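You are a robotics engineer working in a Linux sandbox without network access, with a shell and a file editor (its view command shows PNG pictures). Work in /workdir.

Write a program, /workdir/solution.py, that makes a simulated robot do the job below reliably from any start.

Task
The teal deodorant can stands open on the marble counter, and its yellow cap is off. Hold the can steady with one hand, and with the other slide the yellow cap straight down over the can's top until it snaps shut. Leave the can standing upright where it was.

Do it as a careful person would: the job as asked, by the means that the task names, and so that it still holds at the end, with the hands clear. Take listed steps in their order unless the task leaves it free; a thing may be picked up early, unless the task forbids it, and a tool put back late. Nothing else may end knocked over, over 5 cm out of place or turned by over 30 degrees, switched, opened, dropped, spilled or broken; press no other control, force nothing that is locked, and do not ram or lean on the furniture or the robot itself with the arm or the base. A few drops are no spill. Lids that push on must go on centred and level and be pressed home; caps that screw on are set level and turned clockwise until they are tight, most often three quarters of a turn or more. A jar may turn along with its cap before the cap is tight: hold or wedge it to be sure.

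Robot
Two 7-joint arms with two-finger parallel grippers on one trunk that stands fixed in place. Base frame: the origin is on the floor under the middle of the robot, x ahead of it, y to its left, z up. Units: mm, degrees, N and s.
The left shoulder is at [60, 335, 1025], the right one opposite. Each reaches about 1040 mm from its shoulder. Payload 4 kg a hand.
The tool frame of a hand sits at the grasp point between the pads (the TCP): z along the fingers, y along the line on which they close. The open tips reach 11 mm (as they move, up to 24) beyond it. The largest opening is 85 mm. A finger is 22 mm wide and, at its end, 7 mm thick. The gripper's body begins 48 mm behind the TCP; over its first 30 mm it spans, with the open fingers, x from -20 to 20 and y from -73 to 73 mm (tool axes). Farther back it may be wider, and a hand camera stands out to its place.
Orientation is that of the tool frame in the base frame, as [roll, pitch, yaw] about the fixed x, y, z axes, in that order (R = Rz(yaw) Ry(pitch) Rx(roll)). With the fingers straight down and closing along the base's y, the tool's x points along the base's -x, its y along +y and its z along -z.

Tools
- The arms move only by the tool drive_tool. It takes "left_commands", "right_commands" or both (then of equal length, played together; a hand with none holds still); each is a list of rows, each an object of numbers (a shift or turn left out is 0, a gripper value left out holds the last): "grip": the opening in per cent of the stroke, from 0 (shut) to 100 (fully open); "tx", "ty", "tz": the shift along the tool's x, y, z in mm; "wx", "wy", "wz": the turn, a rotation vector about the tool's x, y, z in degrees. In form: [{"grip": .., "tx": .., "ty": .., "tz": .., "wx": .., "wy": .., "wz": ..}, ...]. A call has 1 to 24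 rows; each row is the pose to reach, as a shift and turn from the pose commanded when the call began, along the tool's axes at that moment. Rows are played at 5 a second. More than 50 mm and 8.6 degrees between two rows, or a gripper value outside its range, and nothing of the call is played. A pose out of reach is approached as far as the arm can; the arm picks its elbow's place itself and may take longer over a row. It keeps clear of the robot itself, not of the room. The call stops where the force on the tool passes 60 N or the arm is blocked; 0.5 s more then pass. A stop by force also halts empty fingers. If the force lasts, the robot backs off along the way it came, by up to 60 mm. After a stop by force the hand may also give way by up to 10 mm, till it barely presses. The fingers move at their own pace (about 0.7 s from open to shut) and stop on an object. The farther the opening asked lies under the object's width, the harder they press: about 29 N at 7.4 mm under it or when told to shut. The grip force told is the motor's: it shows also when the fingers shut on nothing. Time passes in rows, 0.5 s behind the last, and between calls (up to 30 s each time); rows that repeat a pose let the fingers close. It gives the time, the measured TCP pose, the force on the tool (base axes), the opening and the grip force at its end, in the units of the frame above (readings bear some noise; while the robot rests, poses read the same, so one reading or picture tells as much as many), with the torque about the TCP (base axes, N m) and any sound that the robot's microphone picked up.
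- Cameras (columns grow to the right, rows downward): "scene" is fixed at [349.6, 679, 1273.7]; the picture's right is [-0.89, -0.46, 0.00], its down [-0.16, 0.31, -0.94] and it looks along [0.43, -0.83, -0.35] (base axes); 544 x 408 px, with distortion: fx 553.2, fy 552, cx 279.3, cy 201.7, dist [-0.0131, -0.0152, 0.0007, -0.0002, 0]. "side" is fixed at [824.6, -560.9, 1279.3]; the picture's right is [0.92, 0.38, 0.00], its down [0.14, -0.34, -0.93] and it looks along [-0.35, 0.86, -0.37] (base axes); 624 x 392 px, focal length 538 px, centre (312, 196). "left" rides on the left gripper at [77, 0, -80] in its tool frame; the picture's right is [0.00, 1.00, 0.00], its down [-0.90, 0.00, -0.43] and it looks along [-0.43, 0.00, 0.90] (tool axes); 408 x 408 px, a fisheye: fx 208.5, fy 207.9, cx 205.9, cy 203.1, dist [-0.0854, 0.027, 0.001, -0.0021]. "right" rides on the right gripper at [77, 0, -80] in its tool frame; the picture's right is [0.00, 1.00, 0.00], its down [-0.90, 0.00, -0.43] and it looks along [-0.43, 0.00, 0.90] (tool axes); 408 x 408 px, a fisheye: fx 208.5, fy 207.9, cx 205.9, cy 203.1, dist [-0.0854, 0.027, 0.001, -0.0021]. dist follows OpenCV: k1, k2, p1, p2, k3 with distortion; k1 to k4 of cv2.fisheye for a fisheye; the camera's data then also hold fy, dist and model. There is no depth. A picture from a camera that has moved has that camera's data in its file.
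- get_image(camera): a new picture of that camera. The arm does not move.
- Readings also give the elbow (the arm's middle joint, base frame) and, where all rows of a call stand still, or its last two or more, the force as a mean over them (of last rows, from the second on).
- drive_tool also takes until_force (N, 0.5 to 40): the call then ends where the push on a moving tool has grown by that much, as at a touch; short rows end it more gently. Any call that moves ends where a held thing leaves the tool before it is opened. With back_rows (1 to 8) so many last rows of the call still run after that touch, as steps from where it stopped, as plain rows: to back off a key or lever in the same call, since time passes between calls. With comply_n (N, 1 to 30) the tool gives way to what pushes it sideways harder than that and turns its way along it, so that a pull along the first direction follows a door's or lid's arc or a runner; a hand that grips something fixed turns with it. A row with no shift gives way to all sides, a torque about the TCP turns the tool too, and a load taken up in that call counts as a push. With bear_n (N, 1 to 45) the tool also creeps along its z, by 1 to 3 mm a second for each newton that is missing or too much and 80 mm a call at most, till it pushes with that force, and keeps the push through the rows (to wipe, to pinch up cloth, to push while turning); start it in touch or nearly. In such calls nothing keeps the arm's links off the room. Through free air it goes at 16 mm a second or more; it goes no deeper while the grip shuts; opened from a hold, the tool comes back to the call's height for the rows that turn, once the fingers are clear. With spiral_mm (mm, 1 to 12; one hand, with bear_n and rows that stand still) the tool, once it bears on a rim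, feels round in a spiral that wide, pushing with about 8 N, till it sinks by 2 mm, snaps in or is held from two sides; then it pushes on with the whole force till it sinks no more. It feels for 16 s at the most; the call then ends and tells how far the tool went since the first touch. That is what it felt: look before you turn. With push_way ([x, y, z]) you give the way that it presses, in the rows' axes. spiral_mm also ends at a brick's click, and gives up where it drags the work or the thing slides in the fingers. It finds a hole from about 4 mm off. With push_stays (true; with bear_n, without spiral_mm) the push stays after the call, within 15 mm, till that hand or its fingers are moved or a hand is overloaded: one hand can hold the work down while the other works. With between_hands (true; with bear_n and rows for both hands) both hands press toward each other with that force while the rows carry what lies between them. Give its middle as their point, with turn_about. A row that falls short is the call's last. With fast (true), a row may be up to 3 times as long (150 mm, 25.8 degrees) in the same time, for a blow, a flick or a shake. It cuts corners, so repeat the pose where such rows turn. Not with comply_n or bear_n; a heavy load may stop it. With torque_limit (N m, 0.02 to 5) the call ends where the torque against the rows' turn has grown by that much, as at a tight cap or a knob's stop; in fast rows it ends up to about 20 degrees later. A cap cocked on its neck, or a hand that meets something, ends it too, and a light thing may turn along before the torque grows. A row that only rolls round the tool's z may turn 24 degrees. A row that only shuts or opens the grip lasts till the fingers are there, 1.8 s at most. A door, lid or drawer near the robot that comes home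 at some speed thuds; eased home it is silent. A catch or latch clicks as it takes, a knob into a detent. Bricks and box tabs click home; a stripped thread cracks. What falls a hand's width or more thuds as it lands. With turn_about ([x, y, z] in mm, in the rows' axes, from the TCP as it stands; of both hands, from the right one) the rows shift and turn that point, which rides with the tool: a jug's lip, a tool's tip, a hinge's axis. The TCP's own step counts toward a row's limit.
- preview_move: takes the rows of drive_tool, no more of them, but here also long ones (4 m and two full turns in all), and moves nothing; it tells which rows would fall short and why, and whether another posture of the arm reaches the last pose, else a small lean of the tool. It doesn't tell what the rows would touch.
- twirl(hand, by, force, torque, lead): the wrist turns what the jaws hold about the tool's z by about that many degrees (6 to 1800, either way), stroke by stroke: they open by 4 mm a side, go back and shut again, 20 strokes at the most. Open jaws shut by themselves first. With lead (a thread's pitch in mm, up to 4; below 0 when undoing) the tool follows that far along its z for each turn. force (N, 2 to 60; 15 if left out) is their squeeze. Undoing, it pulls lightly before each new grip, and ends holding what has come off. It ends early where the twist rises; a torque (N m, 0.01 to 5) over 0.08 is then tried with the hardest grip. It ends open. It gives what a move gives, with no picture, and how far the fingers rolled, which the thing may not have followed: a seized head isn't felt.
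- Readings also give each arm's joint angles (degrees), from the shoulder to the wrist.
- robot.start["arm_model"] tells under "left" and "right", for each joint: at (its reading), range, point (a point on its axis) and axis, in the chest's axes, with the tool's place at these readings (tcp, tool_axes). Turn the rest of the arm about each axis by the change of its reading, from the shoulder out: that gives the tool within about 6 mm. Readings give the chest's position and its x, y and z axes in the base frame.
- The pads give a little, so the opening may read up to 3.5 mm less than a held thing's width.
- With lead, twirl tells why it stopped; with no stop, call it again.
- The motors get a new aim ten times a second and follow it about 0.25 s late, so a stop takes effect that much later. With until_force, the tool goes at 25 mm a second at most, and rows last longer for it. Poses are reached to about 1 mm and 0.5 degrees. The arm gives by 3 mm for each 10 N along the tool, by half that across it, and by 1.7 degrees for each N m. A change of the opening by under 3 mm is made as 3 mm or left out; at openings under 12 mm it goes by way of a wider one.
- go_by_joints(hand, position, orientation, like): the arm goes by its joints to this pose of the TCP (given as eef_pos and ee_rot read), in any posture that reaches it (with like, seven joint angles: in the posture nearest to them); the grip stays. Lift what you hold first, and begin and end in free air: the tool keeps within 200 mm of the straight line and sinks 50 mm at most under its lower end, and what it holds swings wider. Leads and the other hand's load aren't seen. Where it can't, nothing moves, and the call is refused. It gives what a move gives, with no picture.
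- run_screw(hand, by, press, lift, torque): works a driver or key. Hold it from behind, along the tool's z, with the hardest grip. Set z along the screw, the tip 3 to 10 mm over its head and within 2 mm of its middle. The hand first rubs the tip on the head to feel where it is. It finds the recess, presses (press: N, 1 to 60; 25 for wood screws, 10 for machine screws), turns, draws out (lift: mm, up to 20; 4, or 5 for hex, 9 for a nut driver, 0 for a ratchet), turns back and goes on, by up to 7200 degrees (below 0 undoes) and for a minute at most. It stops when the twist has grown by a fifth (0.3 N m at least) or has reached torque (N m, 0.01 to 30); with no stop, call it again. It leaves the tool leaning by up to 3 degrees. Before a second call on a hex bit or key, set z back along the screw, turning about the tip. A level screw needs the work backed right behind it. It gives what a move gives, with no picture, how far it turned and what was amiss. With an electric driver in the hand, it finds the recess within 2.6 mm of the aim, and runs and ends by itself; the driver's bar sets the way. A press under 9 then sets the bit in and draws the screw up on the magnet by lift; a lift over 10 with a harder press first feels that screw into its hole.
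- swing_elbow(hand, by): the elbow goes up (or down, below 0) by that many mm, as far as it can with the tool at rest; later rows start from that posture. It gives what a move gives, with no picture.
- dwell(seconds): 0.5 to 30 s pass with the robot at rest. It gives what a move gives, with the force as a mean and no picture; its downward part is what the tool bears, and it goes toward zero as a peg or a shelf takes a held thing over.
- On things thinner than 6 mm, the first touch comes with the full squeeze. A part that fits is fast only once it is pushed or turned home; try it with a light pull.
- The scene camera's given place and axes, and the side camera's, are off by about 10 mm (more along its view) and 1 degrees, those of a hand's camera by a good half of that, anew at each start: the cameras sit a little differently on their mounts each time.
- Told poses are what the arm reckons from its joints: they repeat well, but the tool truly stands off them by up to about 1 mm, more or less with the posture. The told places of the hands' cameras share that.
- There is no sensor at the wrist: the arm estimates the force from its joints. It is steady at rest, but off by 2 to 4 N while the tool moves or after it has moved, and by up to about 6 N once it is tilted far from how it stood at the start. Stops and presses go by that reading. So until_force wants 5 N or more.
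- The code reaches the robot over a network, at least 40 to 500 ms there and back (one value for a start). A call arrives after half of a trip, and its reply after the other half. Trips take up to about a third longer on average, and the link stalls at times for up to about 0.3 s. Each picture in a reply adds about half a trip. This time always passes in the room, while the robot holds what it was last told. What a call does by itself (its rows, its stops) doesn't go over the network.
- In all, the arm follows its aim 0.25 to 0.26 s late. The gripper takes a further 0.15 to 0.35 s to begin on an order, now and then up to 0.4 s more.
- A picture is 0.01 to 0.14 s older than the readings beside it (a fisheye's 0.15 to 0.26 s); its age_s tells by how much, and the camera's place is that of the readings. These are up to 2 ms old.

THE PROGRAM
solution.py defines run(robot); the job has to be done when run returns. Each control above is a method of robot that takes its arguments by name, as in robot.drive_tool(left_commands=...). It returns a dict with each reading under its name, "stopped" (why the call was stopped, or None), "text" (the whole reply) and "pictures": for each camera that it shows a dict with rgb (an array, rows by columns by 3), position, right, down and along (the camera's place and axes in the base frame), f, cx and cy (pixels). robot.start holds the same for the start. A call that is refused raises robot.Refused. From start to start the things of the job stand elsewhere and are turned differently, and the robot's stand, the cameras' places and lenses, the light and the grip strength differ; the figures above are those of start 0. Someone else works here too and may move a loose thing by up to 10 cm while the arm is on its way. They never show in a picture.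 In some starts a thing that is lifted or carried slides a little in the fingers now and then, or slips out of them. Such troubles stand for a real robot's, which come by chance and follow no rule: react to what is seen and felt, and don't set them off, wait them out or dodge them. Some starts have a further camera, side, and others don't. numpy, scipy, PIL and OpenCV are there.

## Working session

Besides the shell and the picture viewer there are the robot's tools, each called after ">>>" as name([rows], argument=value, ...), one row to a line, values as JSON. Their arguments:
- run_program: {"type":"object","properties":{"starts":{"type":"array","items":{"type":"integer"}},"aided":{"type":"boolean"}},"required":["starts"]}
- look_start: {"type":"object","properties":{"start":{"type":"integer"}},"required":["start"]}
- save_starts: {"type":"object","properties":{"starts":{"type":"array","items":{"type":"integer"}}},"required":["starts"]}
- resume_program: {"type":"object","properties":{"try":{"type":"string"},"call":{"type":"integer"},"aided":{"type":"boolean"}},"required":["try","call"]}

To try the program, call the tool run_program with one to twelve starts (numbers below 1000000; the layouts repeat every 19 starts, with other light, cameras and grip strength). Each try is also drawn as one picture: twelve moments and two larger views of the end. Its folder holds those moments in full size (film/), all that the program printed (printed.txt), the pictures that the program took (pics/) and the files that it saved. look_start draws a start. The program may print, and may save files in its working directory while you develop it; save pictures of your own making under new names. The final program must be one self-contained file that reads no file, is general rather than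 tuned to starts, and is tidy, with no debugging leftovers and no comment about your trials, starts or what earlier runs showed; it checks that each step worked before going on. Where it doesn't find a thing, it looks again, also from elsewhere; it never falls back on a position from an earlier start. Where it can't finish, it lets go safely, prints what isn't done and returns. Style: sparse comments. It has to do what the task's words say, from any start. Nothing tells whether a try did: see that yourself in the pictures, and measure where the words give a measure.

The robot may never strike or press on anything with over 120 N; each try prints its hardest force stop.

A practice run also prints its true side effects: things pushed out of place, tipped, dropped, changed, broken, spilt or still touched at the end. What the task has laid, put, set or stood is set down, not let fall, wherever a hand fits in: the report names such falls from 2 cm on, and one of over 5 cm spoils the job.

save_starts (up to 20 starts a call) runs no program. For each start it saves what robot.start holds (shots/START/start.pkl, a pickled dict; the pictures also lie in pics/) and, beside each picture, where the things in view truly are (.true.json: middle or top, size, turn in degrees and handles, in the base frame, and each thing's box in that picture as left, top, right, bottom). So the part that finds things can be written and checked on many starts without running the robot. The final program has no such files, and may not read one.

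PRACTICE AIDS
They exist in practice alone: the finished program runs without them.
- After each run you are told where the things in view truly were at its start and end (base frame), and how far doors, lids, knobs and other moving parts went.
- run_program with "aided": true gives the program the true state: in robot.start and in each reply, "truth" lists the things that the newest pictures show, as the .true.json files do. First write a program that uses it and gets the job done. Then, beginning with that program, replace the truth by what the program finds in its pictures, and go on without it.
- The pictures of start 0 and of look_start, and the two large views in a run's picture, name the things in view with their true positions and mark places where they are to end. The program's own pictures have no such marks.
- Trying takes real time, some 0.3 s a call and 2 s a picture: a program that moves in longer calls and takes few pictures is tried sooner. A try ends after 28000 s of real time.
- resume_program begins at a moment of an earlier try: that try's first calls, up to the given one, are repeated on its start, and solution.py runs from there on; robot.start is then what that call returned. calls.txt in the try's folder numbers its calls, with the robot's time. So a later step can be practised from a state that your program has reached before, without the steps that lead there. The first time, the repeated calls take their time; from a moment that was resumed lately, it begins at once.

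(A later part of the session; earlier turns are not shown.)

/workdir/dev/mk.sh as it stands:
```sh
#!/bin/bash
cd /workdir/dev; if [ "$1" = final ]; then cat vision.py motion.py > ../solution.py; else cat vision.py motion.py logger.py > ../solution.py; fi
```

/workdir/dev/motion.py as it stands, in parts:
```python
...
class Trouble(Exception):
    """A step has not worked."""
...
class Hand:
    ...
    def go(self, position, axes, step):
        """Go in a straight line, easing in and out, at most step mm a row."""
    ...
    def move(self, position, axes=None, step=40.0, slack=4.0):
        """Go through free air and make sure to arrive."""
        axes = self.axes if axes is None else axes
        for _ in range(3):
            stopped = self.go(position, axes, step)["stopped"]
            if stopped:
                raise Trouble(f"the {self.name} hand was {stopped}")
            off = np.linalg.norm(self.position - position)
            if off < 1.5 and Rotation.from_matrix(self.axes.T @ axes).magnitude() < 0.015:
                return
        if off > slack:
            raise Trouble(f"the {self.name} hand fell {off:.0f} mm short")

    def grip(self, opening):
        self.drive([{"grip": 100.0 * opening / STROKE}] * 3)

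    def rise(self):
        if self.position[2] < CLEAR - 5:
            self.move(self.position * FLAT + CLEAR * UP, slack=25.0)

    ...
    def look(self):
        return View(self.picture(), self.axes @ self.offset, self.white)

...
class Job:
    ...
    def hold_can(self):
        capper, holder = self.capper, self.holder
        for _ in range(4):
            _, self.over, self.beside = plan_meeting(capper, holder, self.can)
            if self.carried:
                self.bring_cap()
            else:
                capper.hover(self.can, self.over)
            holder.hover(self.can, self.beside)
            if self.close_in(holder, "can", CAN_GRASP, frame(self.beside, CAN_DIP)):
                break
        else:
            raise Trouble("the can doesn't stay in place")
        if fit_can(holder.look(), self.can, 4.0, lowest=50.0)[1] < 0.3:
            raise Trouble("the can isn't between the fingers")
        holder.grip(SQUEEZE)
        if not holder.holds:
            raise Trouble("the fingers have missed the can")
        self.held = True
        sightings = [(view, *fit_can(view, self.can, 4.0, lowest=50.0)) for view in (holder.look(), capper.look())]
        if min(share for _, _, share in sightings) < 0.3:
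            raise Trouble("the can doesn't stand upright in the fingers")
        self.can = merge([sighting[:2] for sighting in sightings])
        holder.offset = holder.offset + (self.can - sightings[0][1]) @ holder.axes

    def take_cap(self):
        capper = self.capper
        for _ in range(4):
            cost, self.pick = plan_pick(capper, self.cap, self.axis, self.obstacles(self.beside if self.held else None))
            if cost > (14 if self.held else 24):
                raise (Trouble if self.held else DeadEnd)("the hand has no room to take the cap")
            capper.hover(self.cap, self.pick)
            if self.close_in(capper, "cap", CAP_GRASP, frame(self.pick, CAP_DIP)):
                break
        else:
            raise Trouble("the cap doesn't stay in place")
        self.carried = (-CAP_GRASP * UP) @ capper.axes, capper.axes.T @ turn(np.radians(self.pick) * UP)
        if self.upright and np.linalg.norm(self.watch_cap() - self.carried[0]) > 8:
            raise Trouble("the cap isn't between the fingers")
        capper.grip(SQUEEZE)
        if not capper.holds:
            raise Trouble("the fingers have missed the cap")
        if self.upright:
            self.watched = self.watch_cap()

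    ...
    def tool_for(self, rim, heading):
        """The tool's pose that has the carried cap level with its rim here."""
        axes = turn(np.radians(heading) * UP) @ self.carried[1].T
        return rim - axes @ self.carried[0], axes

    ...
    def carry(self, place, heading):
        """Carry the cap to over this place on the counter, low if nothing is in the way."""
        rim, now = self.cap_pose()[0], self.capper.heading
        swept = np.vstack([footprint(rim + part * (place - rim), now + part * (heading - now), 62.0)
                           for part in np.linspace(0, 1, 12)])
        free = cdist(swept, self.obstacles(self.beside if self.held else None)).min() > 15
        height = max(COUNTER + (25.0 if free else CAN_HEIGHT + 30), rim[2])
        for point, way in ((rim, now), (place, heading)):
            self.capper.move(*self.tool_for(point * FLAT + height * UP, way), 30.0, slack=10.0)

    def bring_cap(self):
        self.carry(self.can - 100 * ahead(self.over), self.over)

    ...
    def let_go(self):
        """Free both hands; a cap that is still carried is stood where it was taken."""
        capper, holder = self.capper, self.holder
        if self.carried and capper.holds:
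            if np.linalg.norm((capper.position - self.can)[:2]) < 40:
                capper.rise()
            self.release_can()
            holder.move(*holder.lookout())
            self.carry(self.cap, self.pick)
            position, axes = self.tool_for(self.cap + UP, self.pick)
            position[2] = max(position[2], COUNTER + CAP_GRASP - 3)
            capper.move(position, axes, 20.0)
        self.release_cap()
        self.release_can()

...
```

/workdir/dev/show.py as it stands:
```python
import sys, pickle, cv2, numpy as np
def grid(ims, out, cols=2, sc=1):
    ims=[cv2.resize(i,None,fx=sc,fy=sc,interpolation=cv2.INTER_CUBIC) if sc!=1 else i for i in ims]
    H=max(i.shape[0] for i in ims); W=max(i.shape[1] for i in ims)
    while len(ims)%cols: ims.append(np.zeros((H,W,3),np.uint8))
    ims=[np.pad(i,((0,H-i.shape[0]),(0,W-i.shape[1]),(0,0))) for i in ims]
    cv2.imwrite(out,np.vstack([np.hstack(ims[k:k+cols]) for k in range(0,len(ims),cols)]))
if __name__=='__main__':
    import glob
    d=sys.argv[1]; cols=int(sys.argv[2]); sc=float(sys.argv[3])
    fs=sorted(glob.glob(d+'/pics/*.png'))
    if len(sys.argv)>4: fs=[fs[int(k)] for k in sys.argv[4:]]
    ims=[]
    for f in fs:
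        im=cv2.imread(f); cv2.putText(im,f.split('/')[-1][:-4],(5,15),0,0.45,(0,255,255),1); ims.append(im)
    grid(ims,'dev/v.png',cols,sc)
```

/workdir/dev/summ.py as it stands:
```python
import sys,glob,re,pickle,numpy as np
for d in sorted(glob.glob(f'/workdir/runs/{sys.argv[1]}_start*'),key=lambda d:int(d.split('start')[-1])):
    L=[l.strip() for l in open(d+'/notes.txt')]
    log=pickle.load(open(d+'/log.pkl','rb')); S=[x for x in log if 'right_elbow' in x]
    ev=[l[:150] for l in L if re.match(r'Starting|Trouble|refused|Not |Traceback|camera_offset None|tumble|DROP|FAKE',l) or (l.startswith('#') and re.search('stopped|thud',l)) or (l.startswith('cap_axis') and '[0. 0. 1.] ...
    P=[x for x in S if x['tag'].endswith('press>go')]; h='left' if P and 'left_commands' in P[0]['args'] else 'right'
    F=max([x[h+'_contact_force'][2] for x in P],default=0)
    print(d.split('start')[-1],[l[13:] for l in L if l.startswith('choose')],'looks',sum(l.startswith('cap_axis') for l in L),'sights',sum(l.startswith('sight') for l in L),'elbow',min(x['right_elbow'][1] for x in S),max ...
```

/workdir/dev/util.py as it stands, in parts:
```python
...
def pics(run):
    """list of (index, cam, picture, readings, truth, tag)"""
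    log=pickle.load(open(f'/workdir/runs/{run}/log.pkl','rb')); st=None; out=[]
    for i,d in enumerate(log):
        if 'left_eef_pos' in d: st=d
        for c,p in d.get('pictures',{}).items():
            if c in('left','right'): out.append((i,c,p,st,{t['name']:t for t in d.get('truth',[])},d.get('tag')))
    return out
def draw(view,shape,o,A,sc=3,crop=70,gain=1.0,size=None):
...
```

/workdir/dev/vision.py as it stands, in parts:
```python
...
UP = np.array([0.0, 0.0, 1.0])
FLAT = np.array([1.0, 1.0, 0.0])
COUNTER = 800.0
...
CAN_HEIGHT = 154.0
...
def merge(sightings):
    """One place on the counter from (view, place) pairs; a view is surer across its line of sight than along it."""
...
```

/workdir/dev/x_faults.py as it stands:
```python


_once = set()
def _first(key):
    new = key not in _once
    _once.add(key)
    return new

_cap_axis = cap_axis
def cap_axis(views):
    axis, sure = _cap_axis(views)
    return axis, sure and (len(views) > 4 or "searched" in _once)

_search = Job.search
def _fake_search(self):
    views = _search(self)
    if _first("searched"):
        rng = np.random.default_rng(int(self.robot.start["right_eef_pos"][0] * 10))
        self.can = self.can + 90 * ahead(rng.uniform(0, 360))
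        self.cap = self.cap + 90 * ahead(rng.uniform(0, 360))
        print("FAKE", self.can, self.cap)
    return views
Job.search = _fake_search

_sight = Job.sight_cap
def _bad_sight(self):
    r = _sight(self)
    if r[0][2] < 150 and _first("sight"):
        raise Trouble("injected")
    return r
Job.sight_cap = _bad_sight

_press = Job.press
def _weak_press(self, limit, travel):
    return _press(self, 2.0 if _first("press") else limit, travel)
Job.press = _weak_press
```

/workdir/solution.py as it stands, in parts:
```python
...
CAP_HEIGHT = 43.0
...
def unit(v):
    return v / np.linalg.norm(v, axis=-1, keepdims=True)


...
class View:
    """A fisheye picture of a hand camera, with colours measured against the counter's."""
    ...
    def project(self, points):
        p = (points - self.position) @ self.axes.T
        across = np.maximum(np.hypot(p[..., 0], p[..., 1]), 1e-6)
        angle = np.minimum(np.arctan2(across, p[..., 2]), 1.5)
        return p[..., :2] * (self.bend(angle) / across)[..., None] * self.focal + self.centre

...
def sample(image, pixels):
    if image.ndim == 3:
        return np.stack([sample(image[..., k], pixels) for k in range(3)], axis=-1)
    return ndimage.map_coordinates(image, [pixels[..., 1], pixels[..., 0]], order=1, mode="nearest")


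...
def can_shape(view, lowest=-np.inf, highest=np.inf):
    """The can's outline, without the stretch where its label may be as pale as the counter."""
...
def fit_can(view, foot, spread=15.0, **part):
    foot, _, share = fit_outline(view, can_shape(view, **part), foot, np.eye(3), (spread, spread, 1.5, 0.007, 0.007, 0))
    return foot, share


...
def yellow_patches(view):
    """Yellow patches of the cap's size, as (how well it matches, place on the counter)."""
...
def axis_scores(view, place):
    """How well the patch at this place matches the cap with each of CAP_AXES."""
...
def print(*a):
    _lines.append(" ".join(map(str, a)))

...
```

```bash
cd /workdir/dev; grep -v get_image ../runs/016_start14/notes.txt | cut -c1-140 | sed -n '18,62p'; cat util.py | head -40
```

```text
find_cap [810.8 -77.1 800. ]
   #17 drive_tool _fake_search>search>move>go 36.9  
   #18 drive_tool _fake_search>search>move>go 37.8  
   #19 drive_tool _fake_search>search>move>go 39.6  
cap_axis [0. 0. 1.] True
find_can [874.4  72.6 800. ]
find_cap [811.2 -77.5 800. ]
FAKE [964.3  69.7 800. ] [831.9  10.1 800. ]
plan_meeting 28.13 42 -50.00
plan_pick 0.00 25
plan_pick 0.00 25
plan_meeting 24.40 -48 44.00
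plan_pick 36.11 -50
plan_pick 0.00 -25
choose_roles left False
plan_pick 0.00 -25
   #22 drive_tool cap_can>take_cap>hover>move>go 45.4  
find_can [874.9  71.5 800. ]
find_cap [811.4 -78.8 800. ]
plan_pick 0.00 -30
   #25 drive_tool cap_can>take_cap>hover>move>go 48.2  
find_can [875.7  71.5 800. ]
find_cap [811.7 -78.8 800. ]
   #28 drive_tool cap_can>take_cap>close_in>move>go 51.9  
find_can [875.5  71.4 800. ]
find_cap [811.3 -79.4 800. ]
   #31 drive_tool cap_can>take_cap>close_in>move>go 54.5  
find_can [879.6  75.7 800. ]
find_cap [811.4 -79.8 800. ]
   #34 drive_tool cap_can>take_cap>close_in>move>go 57.5  
fit_loose_cap [811.7 -80.1 799.5] [-0.  -0.  57.3] 1.00
   #36 drive_tool cap_can>take_cap>grip 60.0  
fit_loose_cap [814.5 -81.3 795.8] [ 0.2  0.2 57.3] 0.99
plan_meeting 0.55 -48 44.00
   #38 drive_tool cap_can>hold_can>bring_cap>carry>move>go 63.3  
   #39 drive_tool cap_can>hold_can>bring_cap>carry>move>go 66.5  
   #40 drive_tool cap_can>hold_can>hover>move>go 70.0  
find_can [873.   71.7 800. ]
   #43 drive_tool cap_can>hold_can>close_in>move>go 73.3  
find_can [873.8  71.7 800. ]
   #46 drive_tool cap_can>hold_can>close_in>move>go 76.1  
find_can [873.1  70.9 800. ]
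   #49 drive_tool cap_can>hold_can>close_in>move>go 79.0  
   #51 drive_tool cap_can>hold_can>grip 81.3  
Starting over: the can doesn't stand upright in the fingers.
import pickle, json, glob, numpy as np, cv2, sys
sys.path.insert(0,'/workdir/dev')
from show import grid
from scipy.spatial.transform import Rotation
def tool(st,h): return np.array(st[h+'_eef_pos'],float), Rotation.from_euler('xyz',st[h+'_ee_rot'],degrees=True).as_matrix()
def pics(run):
    """list of (index, cam, picture, readings, truth, tag)"""
    log=pickle.load(open(f'/workdir/runs/{run}/log.pkl','rb')); st=None; out=[]
    for i,d in enumerate(log):
        if 'left_eef_pos' in d: st=d
        for c,p in d.get('pictures',{}).items():
            if c in('left','right'): out.append((i,c,p,st,{t['name']:t for t in d.get('truth',[])},d.get('tag')))
    return out
def draw(view,shape,o,A,sc=3,crop=70,gain=1.0,size=None):
    im=cv2.resize(np.clip(view.rgb[...,::-1]*gain,0,255).astype(np.uint8),None,fx=sc,fy=sc,interpolation=cv2.INTER_CUBIC)
    al=[]
    for _,p,t in shape((view.position-o)@A):
        px=view.project(o+p@A.T); al.append(px)
        for u,v in px: cv2.circle(im,(int(round((u+.5)*sc-.5)),int(round((v+.5)*sc-.5))),1,(0,0,255),-1)
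    al=np.vstack(al); c=(al.min(0)+al.max(0))/2
    w,h=size or (crop,crop)
    x=int(np.clip(c[0]-w,0,408-2*w)*sc); y=int(np.clip(c[1]-h,0,408-2*h)*sc)
    return im[y:y+int(2*h*sc),x:x+int(2*w*sc)].copy()
HANDS=("left","right")
```

```bash
cd /workdir/dev; ./mk.sh final; cat > t21.py <<'E'
import sys; sys.path.insert(0,'/workdir')
from solution import *
from util import *
ims=[]
for run,idx in (('016_start14',(50,52,53)),):
    for i,c,p,st,tr,tag in pics(run):
        if i in idx:
            v=View(p); can=np.array([873.,70,800])
            f,sh=fit_can(v,can,4.0,lowest=50.0); print(i,c,f,sh,tag)
            ims.append(draw(v,can_shape(v,lowest=50.),f,np.eye(3),sc=1,crop=204))
cv2.imwrite('v.png',np.hstack(ims))
E
python3 t21.py
```

```text
50 right [869.36745113  70.92090108 799.67095469] 0.6363636363636364 cap_can>hold_can>look
52 right [869.18270089  71.30337749 799.70878039] 0.6146788990825688 cap_can>hold_can>look
53 left [870.45559494  69.70426147 799.78809588] 0.25217391304347825 cap_can>hold_can>look
```

View /workdir/dev/v.png

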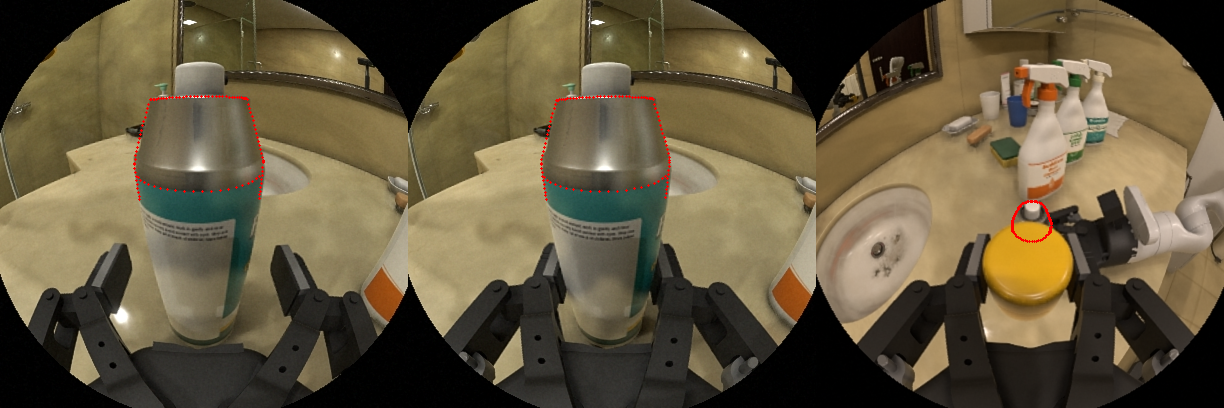

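```bash
cd /workdir/dev; python3 - <<'E'
s=open('motion.py').read()
old=s[s.index('        sightings = [(view, *fit_can(view, self.can, 4.0'):s.index('    def take_cap')]
new='''        sightings = [(view, *fit_can(view, self.can, 4.0, lowest=50.0)) for view in (holder.look(), capper.look())]
        _, seen, share = sightings[0]
        if share < 0.3:
            raise Trouble("the can doesn't stand upright in the fingers")
        self.can = merge([(view, place) for view, place, share in sightings if share >= 0.3])
        holder.offset = holder.offset + (self.can - seen) @ holder.axes

'''
s=s.replace(old,new)
old=s[s.index('        height = max(COUNTER + (25.0 if free'):s.index('    def bring_cap')]
new='''        low = COUNTER + 25.0
        travel = max(low if free else COUNTER + CAN_HEIGHT + 30, rim[2])
        for point, way, height in ((rim, now, travel), (place, heading, travel), (place, heading, low)):
            self.capper.move(*self.tool_for(point * FLAT + height * UP, way), 30.0, slack=10.0)

'''
s=s.replace(old,new)
s=s.replace('"""Carry the cap to over this place on the counter, low if nothing is in the way."""','"""Carry the cap to just over this place on the counter, low all the way unless the can is in the way."""')
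old=s[s.index('        for _ in range(3):\n            stopped'):s.index('    def grip')]
new='''        for _ in range(3):
            if np.linalg.norm(self.position - position) < 1.5 and np.abs(self.axes - axes).max() < 0.013:
                return
            stopped = self.go(position, axes, step)["stopped"]
            if stopped:
                raise Trouble(f"the {self.name} hand was {stopped}")
        off = np.linalg.norm(self.position - position)
        if off > slack:
            raise Trouble(f"the {self.name} hand fell {off:.0f} mm short")

'''
s=s.replace(old,new)
s=s.replace('''            if np.linalg.norm((capper.position - self.can)[:2]) < 40:
                capper.rise()
''','''            if np.linalg.norm((capper.position - self.can)[:2]) < 90:
                self.bring_cap()
''')
open('motion.py','w').write(s)
E
cat vision.py motion.py x_faults.py logger.py > ../solution.py
```

```text
(no output)
```

>>> run_program(starts=[14,16,11,1], aided=true)

```text
start 14: the program ran to its end; ended at 217 s after 158 calls; force stops 0; side effects: none; picture: runs/017_start14/film.png
truly, at the start (base frame, mm): deodorant can middle [873.0, 70.0, 877.0], turned 54.0 degrees
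truly, at the end (base frame, mm): deodorant can middle [873.0, 69.0, 877.0], turned 53.0 degrees; lid middle [873.0, 69.0, 944.0], turned -66.0 degrees; rust remover trigger middle [983.0, -49.0, 1025.0], turned to -0.0 degrees (shut 0.0, open 20.0); rust remover middle [975.0, -85.0, 935.0], turned -102.0 degrees; surface cleaner trigger middle [1011.0, -185.0, 1025.0], turned to -0.0 degrees (shut 0.0, open 20.0); surface cleaner middle [1000.0, -220.0, 935.0], turned -108.0 degrees; glass cleaner trigger middle [1019.0, -329.0, 1025.0], turned to -0.0 degrees (shut 0.0, open 20.0); glass cleaner middle [1000.0, -360.0, 935.0], turned -122.0 degrees; top drawer unit drawer middle [832.0, -263.0, 657.0], slid to 0.0 (shut 0.0, open 333.0); sponge middle [1120.0, -130.0, 816.0]
truly, parts that move: glass cleaner trigger turns from 0 (shut) to 20 (open) degrees: -0 at the start, -0 to -0 on the way, -0 at the end; surface cleaner trigger turns from 0 (shut) to 20 (open) degrees: -0 at the start, -0 to -0 on the way, -0 at the end; rust remover trigger turns from 0 (shut) to 20 (open) degrees: -0 at the start, -0 to -0 on the way, -0 at the end; top drawer unit drawer slides from 0 (shut) to 333 (open) mm: 0 at the start, 0 to 0 on the way, 0 at the end; second drawer unit drawer slides from 0 (shut) to 333 (open) mm: 0 at the start, 0 to 0 on the way, 0 at the end
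Done: the cap has snapped shut.

start 16: the program ran to its end; ended at 454 s after 341 calls; force stops 0; side effects: none; picture: runs/017_start16/film.png
truly, at the start (base frame, mm): deodorant can middle [843.0, 264.0, 877.0], turned 107.0 degrees
truly, at the end (base frame, mm): deodorant can middle [843.0, 266.0, 877.0], turned 108.0 degrees; lid middle [843.0, 266.0, 944.0], turned -79.0 degrees; rust remover trigger middle [933.0, -49.0, 1025.0], turned to -0.0 degrees (shut 0.0, open 20.0); rust remover middle [925.0, -85.0, 935.0], turned -102.0 degrees; surface cleaner trigger middle [961.0, -185.0, 1025.0], turned to -0.0 degrees (shut 0.0, open 20.0); left towel ring middle [804.0, 644.0, 657.0], turned to 0.0 degrees (shut 0.0, open 90.0); surface cleaner middle [950.0, -220.0, 935.0], turned -108.0 degrees
truly, parts that move: glass cleaner trigger turns from 0 (shut) to 20 (open) degrees: -0 at the start, -0 to -0 on the way, -0 at the end; surface cleaner trigger turns from 0 (shut) to 20 (open) degrees: -0 at the start, -0 to -0 on the way, -0 at the end; room lights switch turns from -5 (shut) to 5 (open) degrees: 5 at the start, 5 to 5 on the way, 5 at the end; rust remover trigger turns from 0 (shut) to 20 (open) degrees: -0 at the start, -0 to -0 on the way, -0 at the end; left towel ring turns from 0 (shut) to 90 (open) degrees: 0 at the start, 0 to 0 on the way, 0 at the end; pop-up waste slides from 0 (shut) to 11 (open) mm: -0 at the start, -0 to -0 on the way, -0 at the end; top drawer unit drawer slides from 0 (shut) to 333 (open) mm: 0 at the start, 0 to 0 on the way, 0 at the end; second drawer unit drawer slides from 0 (shut) to 333 (open) mm: 0 at the start, 0 to 0 on the way, 0 at the end
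Done: the cap has snapped shut.

start 11: the program ran to its end; ended at 186 s after 153 calls; force stops 0; side effects: none; picture: runs/017_start11/film.png
truly, at the start (base frame, mm): deodorant can middle [602.0, 23.0, 877.0], turned 106.0 degrees; lid middle [710.0, -130.0, 821.0], turned -90.0 degrees
truly, at the end (base frame, mm): deodorant can middle [602.0, 23.0, 877.0], turned 106.0 degrees; lid middle [602.0, 23.0, 944.0], turned -61.0 degrees; rust remover trigger middle [883.0, -99.0, 1025.0], turned to -0.0 degrees (shut 0.0, open 20.0); rust remover middle [875.0, -135.0, 935.0], turned -102.0 degrees; surface cleaner trigger middle [911.0, -235.0, 1025.0], turned to -0.0 degrees (shut 0.0, open 20.0); surface cleaner middle [900.0, -270.0, 935.0], turned -108.0 degrees
truly, parts that move: surface cleaner trigger turns from 0 (shut) to 20 (open) degrees: -0 at the start, -0 to -0 on the way, -0 at the end; basin downlight switch turns from -5 (shut) to 5 (open) degrees: 5 at the start, 5 to 5 on the way, 5 at the end; room lights switch turns from -5 (shut) to 5 (open) degrees: 5 at the start, 5 to 5 on the way, 5 at the end; rust remover trigger turns from 0 (shut) to 20 (open) degrees: -0 at the start, -0 to -0 on the way, -0 at the end; top drawer unit drawer slides from 0 (shut) to 333 (open) mm: 0 at the start, 0 to 0 on the way, 0 at the end; glass cleaner trigger turns from 0 (shut) to 20 (open) degrees: -0 at the start, -0 to -0 on the way, -0 at the end
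Done: the cap has snapped shut.

start 1: the program ran to its end; ended at 264 s after 182 calls; force stops 0; side effects: none; picture: runs/017_start1/film.png
truly, at the start (base frame, mm): deodorant can middle [671.0, -112.0, 877.0], turned 54.0 degrees
truly, at the end (base frame, mm): deodorant can middle [673.0, -113.0, 877.0], turned 53.0 degrees; lid middle [673.0, -113.0, 944.0], turned -64.0 degrees; rust remover middle [925.0, -85.0, 935.0], turned -102.0 degrees; rust remover trigger middle [933.0, -49.0, 1025.0], turned to -0.0 degrees (shut 0.0, open 20.0); surface cleaner trigger middle [961.0, -185.0, 1025.0], turned to -0.0 degrees (shut 0.0, open 20.0); surface cleaner middle [950.0, -220.0, 935.0], turned -108.0 degrees; glass cleaner trigger middle [969.0, -329.0, 1025.0], turned to -0.0 degrees (shut 0.0, open 20.0); top drawer unit drawer middle [782.0, -262.0, 657.0], slid to 0.0 (shut 0.0, open 333.0); glass cleaner middle [950.0, -360.0, 935.0], turned -122.0 degrees
truly, parts that move: glass cleaner trigger turns from 0 (shut) to 20 (open) degrees: -0 at the start, -0 to -0 on the way, -0 at the end; basin downlight switch turns from -5 (shut) to 5 (open) degrees: 5 at the start, 5 to 5 on the way, 5 at the end; room lights switch turns from -5 (shut) to 5 (open) degrees: 5 at the start, 5 to 5 on the way, 5 at the end; surface cleaner trigger turns from 0 (shut) to 20 (open) degrees: -0 at the start, -0 to -0 on the way, -0 at the end; rust remover trigger turns from 0 (shut) to 20 (open) degrees: -0 at the start, -0 to -0 on the way, -0 at the end; top drawer unit drawer slides from 0 (shut) to 333 (open) mm: 0 at the start, 0 to 0 on the way, 0 at the end; second drawer unit drawer slides from 0 (shut) to 333 (open) mm: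 0 at the start, 0 to 0 on the way, 0 at the end
Done: the cap has snapped shut.
```

```bash
cd /workdir/dev; python3 summ.py 017; grep -v get_image ../runs/017_start16/notes.txt | grep -n -B14 "Starting over: the cap\|Starting over: the can\|Starting over: the [lr]" | cut -c1-130 | head -90
```

```text
1 ['left True', 'left False', 'left False'] looks 5 sights 6 elbow -476.0 424.3 press 11 12.2 above 
      FAKE [ 632.9 -192.6  800. ] [ 739.8 -166.5  800. ] 
      Starting over: the hand has no room to take the cap. 
      Starting over: injected.
11 ['right True', 'right True'] looks 4 sights 6 elbow -424.0 443.1 press 11 10.8 above 
      FAKE [626.3 -64.5 800. ] [ 783.5 -182.8  800. ] 
      Starting over: injected.
14 ['left False', 'right True'] looks 4 sights 6 elbow -434.9 577.1 press 12 10.2 above 
      FAKE [963.8  69.8 800. ] [831.6  10.6 800. ] 
      Starting over: injected.
16 ['left True', 'left False', 'right True', 'left False', 'left False'] looks 11 sights 14 elbow -553.1 518.1 press 12 15.2 above 
      FAKE [864.2 352.9 800. ] [673.8 -96.1 800. ] 
      Starting over: the hand has no room to take the cap. 
      #60 drive_tool cap_can>hold_can>bring_cap>carry>move>go 97.2 stopped in row 10 (left hand): the held thing left the tool; the commanded pose is now th 
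      Starting over: the left hand was stopped in row 10 (left hand): the held thing left the tool; the commanded pose is now the measured one. 
      cap_axis [-0. -0. -1.] False 
      #123 drive_tool cap_can>lower_cap>go 174.9 stopped in row 7 (right hand): the arm was blocked; the commanded pose is now the measured one 
      Starting over: the cap doesn't go straight over the can. 
      #140 drive_tool let_go>carry>move>go 199.4 stopped in row 15 (right hand): the held thing left the tool; the commanded pose is now the measured one 
      Starting over: the right hand was stopped in row 15 (right hand): the held thing left the tool; the commanded pose is now the measured one. 
      cap_axis [-0. -0. -1.] True 
      tumble_cap left 
      cap_axis [-0.9  0.3  0. ] True 
      tumble_cap left 
      Starting over: injected.
69-find_can [841.7 266.4 800. ]
70-find_cap [759.6 -77.2 800. ]
71-   #50 drive_tool cap_can>take_cap>close_in>move>go 86.8  
72-find_can [837.8 270.4 800. ]
73-find_cap [759.1 -78.9 800. ]
74-   #53 drive_tool cap_can>take_cap>close_in>move>go 89.3  
75-find_can None
76-find_cap [758.9 -79.4 800. ]
77-   #56 drive_tool cap_can>take_cap>close_in>move>go 91.9  
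78-fit_loose_cap [761.2 -80.7 799.6] [-0.  -0.  57.3] 1.00
79-   #58 drive_tool cap_can>take_cap>grip 94.3  
80-fit_loose_cap [763.7 -80.9 796.6] [ 0.1 -0.  57.3] 1.00
81-plan_meeting 6.38 -45 47.00
82-   #60 drive_tool cap_can>hold_can>bring_cap>carry>move>go 97.2 stopped in row 10 (left hand): the held thing left the tool; th
83:Starting over: the left hand was stopped in row 10 (left hand): the held thing left the tool; the commanded pose is now the mea
--
149-fit_loose_cap [842.5 267.7 957.1] [-1.2 -1.1 57.3] 0.64
150-sight_cap [  0.5   1.4 157.1] 1.63
151-   #120 drive_tool cap_can>lower_cap>go 171.7  
152-fit_loose_cap [846.7 269.  950.7] [-1.1 -0.5 57.3] 0.99
153-fit_loose_cap [844.2 265.4 953.9] [-0.4  0.1 57.3] 0.67
154-sight_cap [  1.7  -0.4 153.9] 0.41
155-   #123 drive_tool cap_can>lower_cap>go 174.9 stopped in row 7 (right hand): the arm was blocked; the commanded pose is now th
156-fit_loose_cap [848.7 269.3 950.9] [-1.3 -1.  57.3] 1.00
157-fit_loose_cap [845.7 265.3 954.5] [-0.1  0.2 57.3] 0.76
158-sight_cap [  3.3  -0.7 154.5] 0.17
159-   #126 drive_tool cap_can>lower_cap>go 177.6  
160-fit_loose_cap [847.6 269.2 950.5] [-1.  -0.7 57.3] 1.00
161-fit_loose_cap [845.  265.8 954.1] [-1.  -0.8 57.3] 0.72
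162-sight_cap [  2.6  -0.2 154.1] 1.27
163:Starting over: the cap doesn't go straight over the can.
164-   #129 drive_tool let_go>bring_cap>carry>move>go 179.2  
165-   #130 drive_tool let_go>bring_cap>carry>move>go 180.2  
166-   #131 drive_tool let_go>bring_cap>carry>move>go 181.0  
167-   #132 drive_tool let_go>bring_cap>carry>move>go 182.8  
168-   #133 drive_tool let_go>bring_cap>carry>move>go 185.2  
169-   #134 drive_tool let_go>bring_cap>carry>move>go 186.0  
170-   #135 drive_tool let_go>release_can>withdraw>grip 187.7  
171-   #136 drive_tool let_go>release_can>withdraw>rise>move>go 189.7  
172-   #137 drive_tool let_go>release_can>withdraw>hover>move>go 191.6  
173-   #138 drive_tool let_go>release_can>withdraw>grip 193.4  
174-   #139 drive_tool let_go>move>go 195.8  
175-   #140 drive_tool let_go>carry>move>go 199.4 stopped in row 15 (right hand): the held thing left the tool; the commanded pose
176:Starting over: the right hand was stopped in row 15 (right hand): the held thing left the tool; the commanded pose is now the 
```

```bash
cd /workdir/dev; grep -v get_image ../runs/017_start16/notes.txt | sed -n '83,148p' | cut -c1-110 | grep -v "^find_\|fit_loose"; python3 - <<'E'
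import pickle
log=pickle.load(open('/workdir/runs/017_start16/log.pkl','rb'))
for i in (114,117,120,123,126):
    d=log[i]; print(i,d['right_eef_pos'],d['right_ee_rot'],d['right_contact_force'],d['right_joint angles'],d['right_elbow'], d['left_contact_force'])
print(log[123]['text'][:900]); print(log[123]['args'])
E
```

```text
Starting over: the left hand was stopped in row 10 (left hand): the held thing left the tool; the commanded po
   #61 drive_tool let_go>release_cap>withdraw>grip 99.0  
   #62 drive_tool let_go>release_cap>withdraw>hover>move>go 100.8  
   #63 drive_tool let_go>release_cap>withdraw>grip 102.4  
   #64 drive_tool _fake_search>search>move>go 105.9  
cap_axis [-0. -0. -1.] False
   #67 drive_tool _fake_search>search>move>go 109.2  
   #68 drive_tool _fake_search>search>move>go 110.0  
   #69 drive_tool _fake_search>search>move>go 112.5  
cap_axis [0. 0. 1.] False
   #72 drive_tool _fake_search>search>move>go 115.9  
   #73 drive_tool _fake_search>search>move>go 117.7  
cap_axis [0. 0. 1.] False
plan_meeting 10.78 45 -47.00
plan_pick 0.00 0
plan_pick 0.00 0
plan_meeting 6.37 -45 47.00
plan_pick 85.06 -40
plan_pick 62.42 -35
choose_roles right True
plan_meeting 10.78 45 -47.00
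   #76 drive_tool cap_can>hold_can>hover>move>go 124.8  
   #77 drive_tool cap_can>hold_can>hover>move>go 125.6  
   #78 drive_tool cap_can>hold_can>hover>move>go 128.7  
   #81 drive_tool cap_can>hold_can>close_in>move>go 131.6  
   #82 drive_tool cap_can>hold_can>close_in>move>go 132.4  
   #85 drive_tool cap_can>hold_can>close_in>move>go 134.8  
   #88 drive_tool cap_can>hold_can>close_in>move>go 137.6  
   #90 drive_tool cap_can>hold_can>grip 139.7  
plan_pick 0.00 0
   #93 drive_tool cap_can>take_cap>hover>move>go 144.7  
   #94 drive_tool cap_can>take_cap>hover>move>go 145.5  
plan_pick 0.00 0
   #97 drive_tool cap_can>take_cap>hover>move>go 146.8  
   #100 drive_tool cap_can>take_cap>close_in>move>go 149.4  
   #103 drive_tool cap_can>take_cap>close_in>move>go 151.3  
   #106 drive_tool cap_can>take_cap>close_in>move>go 153.5  
   #108 drive_tool cap_can>take_cap>grip 155.8  
   #110 drive_tool cap_can>bring_cap>carry>move>go 157.2  
   #111 drive_tool cap_can>bring_cap>carry>move>go 162.6  
   #112 drive_tool cap_can>lower_cap>move>go 164.9  
   #114 drive_tool cap_can>lower_cap>go 167.2  
sight_cap [ -0.9  -0.7 171.4] 2.00
   #117 drive_tool cap_can>lower_cap>go 169.0  
114 [846.5, 270.1, 996.3] [179.7, -67.9, 45.3] [1.4, 0.9, -3.9] [29.3, 72.0, -23.6, 28.8, 5.6, 14.1, 18.4] [410.9, -140.1, 1156.9] [3.2, 1.8, 1.2]
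117 [848.0, 272.4, 982.6] [179.9, -65.9, 45.1] [0.4, 0.8, -1.9] [30.3, 73.9, -22.5, 24.8, 5.6, 18.0, 17.6] [411.0, -131.2, 1144.0] [3.2, 1.7, 1.2]
120 [849.0, 271.5, 980.8] [179.1, -65.4, 45.4] [-1.9, 1.8, 12.6] [30.8, 74.2, -21.3, 23.6, 5.7, 19.0, 16.7] [410.0, -128.0, 1141.2] [4.7, 1.4, 1.5]
123 [851.1, 271.4, 980.2] [179.6, -66.8, 45.0] [0.9, 3.1, -1.1] [30.1, 74.2, -22.6, 25.3, 5.4, 16.3, 18.1] [412.7, -132.0, 1142.0] [2.7, 1.2, 1.3]
126 [849.7, 271.1, 979.9] [179.5, -68.1, 45.2] [2.3, 2.5, 13.2] [29.5, 73.7, -23.6, 28.0, 5.4, 13.0, 18.9] [414.1, -137.0, 1144.9] [3.9, 0.7, 3.5]
clock: 174.9
left_eef_pos: [842.9, 266.0, 857.8]
left_ee_rot: [-179.6, -85.0, -47.6]
left_contact_force: [2.7, 1.2, 1.3]
left_ft_torque: [-0.01, 0.29, -0.25]
left_finger_gap: 47.3
left_grip_force: 26.0
left_joint angles: [-19.1, 75.2, -6.5, 67.8, 75.5, -66.1, -33.7]
left_elbow: [442.0, 468.0, 1132.8]
right_eef_pos: [851.1, 271.4, 980.2]
right_ee_rot: [179.6, -66.8, 45.0]
right_contact_force: [0.9, 3.1, -1.1]
right_ft_torque: [0.05, -0.18, -0.15]
right_finger_gap: 44.7
right_grip_force: 25.3
right_joint angles: [30.1, 74.2, -22.6, 25.3, 5.4, 16.3, 18.1]
right_elbow: [412.7, -132.0, 1142.0]
right joints allow a turn about the tool's z of: [220.0, -180.0]
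chest position: [0.0, -0.1, 1025.0]
chest axes: [[1.0, 0.0, 0.0], [0.0, 1.0, 0.0], [0.0, 0.0, 1.0]]
stops so far: 1
stopped in row 7 (right hand): the arm was blocked; the commanded pose is now the measured one
{'right_commands': [{'tx': -1.027889229307603, 'ty': -0.07478453508552617, 'tz': 0.4270686019543405, 'wx': 0.022297640123428466, 'wy': -0.012334417595828593, 'wz': 0.0074998932859523465}, {'tx': -3.907970849131928, 'ty': -0.28432614599628286, 'tz': 1.623688233547623, 'wx': 0.08477423940465874, 'wy': -0.046894687706755915, 'wz': 0.028514127298371574}, {'tx': -8.069809372783702, 'ty': -0.5871225468321841, 'tz': 3.352853701166102, 'wx': 0.17505554113083654, 'wy': -0.09683572498341535, 'wz': 0.058880575268430956}, {'tx': -12.689101639053803, 'ty': -0.9232011968535254, 'tz': 5.272082577125175, 'wx': 0.27526022626758856, 'wy': -0.15226609450653672, 'wz': 0.09258478975561596}, {'tx': -16.850940162705573, 'ty': -1.2259975976894264, 'tz': 7.0012480447436545, 'wx': 0.3655415279937663, 'wy': -0.20220713178319613, 'wz': 0.12295123772567533}, {'tx': -19.7310217825299, 'ty': -1.4355392086001832, 'tz': 8.197867676336937, 'wx': 0.4280181272749966, 'wy': -0.23676740189412349, 'wz': 0.14396547173809457}, {'tx': -20.758911011837505, 'ty': -1.5103237436857095, 'tz': 8.624936278291278, 'wx': 0.4503157673984251, 'wy': -0.24910181948995208, 'wz': 0.15146536502404692}]}
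```

```bash
cd /workdir/dev; ./mk.sh final; cat > t21.py <<'E'
import sys; sys.path.insert(0,'/workdir')
from solution import *
from util import *
np.set_printoptions(precision=2,suppress=True)
ims=[]
for i,c,p,st,tr,tag in pics('017_start16'):
    if 64<i<108 and (i<76 or (i>94 and c=='right')):
        v=View(p)
        P=yellow_patches(v)
        t=tr.get('lid')
        for m,pl in P:
            s=axis_scores(v,pl); print(i,c,pl,round(np.linalg.norm(pl-v.position)),'up/down/lying',s[0].round(2),s[1].round(2),s[2:].max().round(2), t and (t['centre'],t['tilt']))
        if P:
            u,w=v.project(P[0][1]+20*UP).astype(int); r=int(9000/np.linalg.norm(P[0][1]-v.position))
            im=cv2.copyMakeBorder(p['rgb'][...,::-1],100,100,100,100,0)[w+100-r:w+100+r,u+100-r:u+100+r]
            ims.append(cv2.resize(im,(110,110),interpolation=cv2.INTER_CUBIC))
cv2.imwrite('v.png',np.hstack(ims))
E
python3 t21.py
```

```text
65 left [ 891.28 -293.06  800.  ] 841 up/down/lying 1.91 1.97 2.26 ([893.0, -309.0, 821.0], 180)
66 right [ 898.76 -304.53  800.  ] 538 up/down/lying 1.61 1.84 1.61 ([893.0, -309.0, 821.0], 180)
70 left [ 890.3 -295.6  800. ] 691 up/down/lying 1.84 1.66 1.86 ([893.0, -309.0, 821.0], 180)
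71 right [ 899.5  -308.04  800.  ] 512 up/down/lying 1.93 1.46 1.92 ([893.0, -309.0, 821.0], 180)
74 left [ 886.46 -290.01  800.  ] 777 up/down/lying 1.78 1.75 1.93 ([893.0, -309.0, 821.0], 180)
75 right [ 898.74 -304.72  800.  ] 521 up/down/lying 1.7 1.66 1.68 ([893.0, -309.0, 821.0], 180)
96 right [ 896.95 -305.36  800.  ] 366 up/down/lying 1.72 1.46 1.63 ([893.0, -309.0, 821.0], 180)
99 right [ 896.93 -306.45  800.  ] 367 up/down/lying 1.68 1.51 1.6 ([893.0, -309.0, 821.0], 180)
102 right [ 897.23 -305.64  800.  ] 215 up/down/lying 1.53 1.37 1.26 ([1210.0, -410.0, 848.0], 0)
105 right [ 897.97 -306.99  800.  ] 174 up/down/lying 1.56 1.08 1.18 ([1210.0, -410.0, 848.0], 0)
107 right [ 898.25 -307.24  800.  ] 137 up/down/lying 1.11 0.69 0.94 ([1210.0, -410.0, 848.0], 0)
```

View /workdir/dev/v.png

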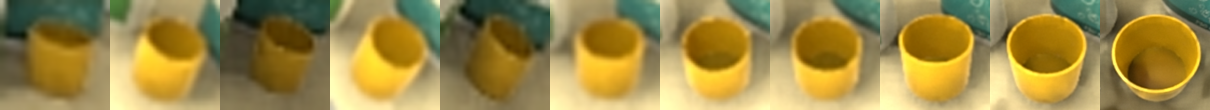

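```bash
cd /workdir/dev; cat t19.py; cat > mkdata.py <<'E'
import sys; sys.path.insert(0,'/workdir')
from solution import *
from util import *
import os
out=[]
for d in sorted(glob.glob('/workdir/runs/0[01]*_start*')):
    run=os.path.basename(d)
    if int(run[:3])<8 or not os.path.exists(d+'/log.pkl'): continue
    white={}
    for i,c,p,st,tr,tag in pics(run):
        if not tag or 'start'==tag: continue
        if 'calibrate' in tag or c not in white: white[c]=View(p).white
        t=tr.get('lid')
        if not t or not(815<t['centre'][2]<828): continue
        if not any(k in tag for k in ('search','unmoved','locate','survey')): continue
        if t['tilt']<10 and np.random.rand()<0.75 and 'search' not in tag: continue
        v=View(p,0.,white[c])
        for m,pl in yellow_patches(v):
            if np.linalg.norm(pl[:2]-t['centre'][:2])<45:
                middle = pl + CAP_HEIGHT / 2 * UP
                eye = v.position - middle
                across = unit(np.cross(UP, eye))
                steps = np.arange(-45, 45.1, 1.5)
                plane = steps[:, None, None] * unit(np.cross(eye, across)) + steps[:, None] * across
                out.append(dict(run=run,i=i,c=c,tag=tag,tilt=t['tilt'],yaw=t['yaw'],eye=eye,plane=plane.astype(np.float32),col=sample(v.colour,v.project(middle+plane))))
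pickle.dump(out,open('capdata.pkl','wb'))
import collections
print(collections.Counter((round(o['tilt']/90),'search' in o['tag']) for o in out))
print(collections.Counter(o['run'] for o in out if o['tilt']>170))
E
python3 mkdata.py
```

```text
from util import *
from vision import *
import vision, re
from multiprocessing import Pool
np.set_printoptions(precision=2,suppress=True,linewidth=200)
body=rings(CAP_PROFILE)
def mk(mode):
    def cap_shape(view, lowest=-np.inf, highest=np.inf):
        def shape(eye):
            low=eye[2]<2
            near=np.maximum(eye,(-np.inf,-np.inf,2))
            eyes={'sil':[eye],'near':[near],'both':[eye,near] if low else [eye],'switch':[eye if eye[2]<-8 else near]}[mode]
            out=[]
            for k,e in enumerate(eyes):
                p,a=outline(body,e,1.5); keep=(p[:,2]<(highest if k==0 else 0.1))
                out.append((view.yellow,p[keep],a[keep]))
            return out
        return shape
    return cap_shape
def work(d):
    run=d.split('/')[-1]; P=pics(run); rng=np.random.default_rng(0)
    notes=open(d+'/notes.txt').read()
    offs=re.findall(r'(?:camera_offset|camera) \[([^\]]*)\]',notes)
    if len(offs)<2: return []
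    offs=dict(zip(HANDS,[np.array(o.split(),float) for o in offs]))
    white={c:View(p).white for i,c,p,st,T,tag in P if 'calibrate' in tag}
    R=[]
    for i,c,p,st,T,tag in P:
        if tag.endswith('sight_cap>look') and 'lid' in T:
            o='left' if c=='right' else 'right'; A=tool(st,o)[1]; h=np.arctan2(A[1,2],A[0,2])
            v=View(p,tool(st,c)[1]@offs[c],white[c]); rim=np.array(T['lid']['centre'])-21.7*UP; ax=turn(h*UP)
            g=rim+ax@(rng.normal(size=3)*(2.5,0.7,2.5)); r=[]
            for mode in MODES:
                vision.cap_shape=mk(mode)
                f,fa,sh=fit_loose_cap(v,g,ax,0.15,highest=16.0)
                r.append([*((f-rim)@ax),np.degrees(np.arccos(min(1,fa[2,2])))-T['lid']['tilt'],sh])
            R.append((run,i,rim[2]-800,v.position[2]-rim[2],np.array(r)))
    if R:
        base=np.median([r[4][:,:3] for r in R],axis=(0,1))
        for r in R: r[4][:,:3]-=base
    return R
MODES=('sil','near','both','switch')
if __name__=='__main__':
    R=sum(Pool(8).map(work,sorted(glob.glob('/workdir/runs/01[014]_start*'))),[])
    for lo,hi in ((-50,-18),(-18,-8),(-8,-3),(-3,3),(3,12),(12,40)):
        X=np.array([r[4] for r in R if lo<r[3]<=hi]); print('eye',lo,hi,len(X))
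        for k,m in enumerate(MODES): print('   ',m.ljust(6),'rms',np.sqrt((X[:,k,:4]**2).mean(0)),'max',np.abs(X[:,k,:4]).max(0),'share',np.percentile(X[:,k,4],[0,10,50]))
Counter({(0, True): 206, (0, False): 160, (1, True): 45, (2, False): 28, (1, False): 27, (2, True): 14})
Counter({'017_start16': 18, '015_start7': 16, '015_start2': 8})
```

```bash
cd /workdir/dev; cat > t22.py <<'E'
import pickle,numpy as np,cv2
D=pickle.load(open('capdata.pkl','rb')); rng=np.random.default_rng(1)
def row(L):
    ims=[]
    for o in L:
        f=o['col'][...,0]-0.9*o['col'][...,2]
        ims.append(cv2.resize(np.clip(f/f.max()*255,0,255).astype(np.uint8)[::-1] if o['plane'][0,0,2]<0 else np.clip(f/f.max()*255,0,255).astype(np.uint8),(70,70)))
    ims+= [np.zeros((70,70),np.uint8)]*(16-len(ims))
    return np.hstack(ims)
key=lambda o:-np.linalg.norm(o['eye'])
inv=sorted([o for o in D if o['tilt']>170],key=key)
up=[o for o in D if o['tilt']<10]; up=sorted([up[i] for i in rng.choice(len(up),48,replace=False)],key=key)
print([int(-key(o)) for o in inv]); print([int(-key(o)) for o in up])
cv2.imwrite('v.png',np.vstack([row(inv[k:k+16]) for k in (0,16,32)]+[row(up[k:k+16]) for k in (0,16,32)]))
E
python3 t22.py
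```

```text
[832, 767, 694, 679, 679, 659, 607, 607, 543, 543, 543, 543, 540, 523, 523, 523, 522, 522, 505, 496, 439, 439, 439, 439, 437, 436, 436, 436, 356, 352, 350, 348, 348, 347, 209, 202, 199, 197, 163, 160, 157, 154]
[646, 635, 630, 614, 613, 604, 601, 598, 584, 580, 561, 551, 542, 541, 540, 528, 504, 503, 491, 490, 490, 483, 480, 474, 470, 440, 438, 432, 425, 417, 377, 356, 354, 351, 350, 318, 310, 306, 304, 239, 239, 205, 203, 199, 198, 197, 193, 162]
```

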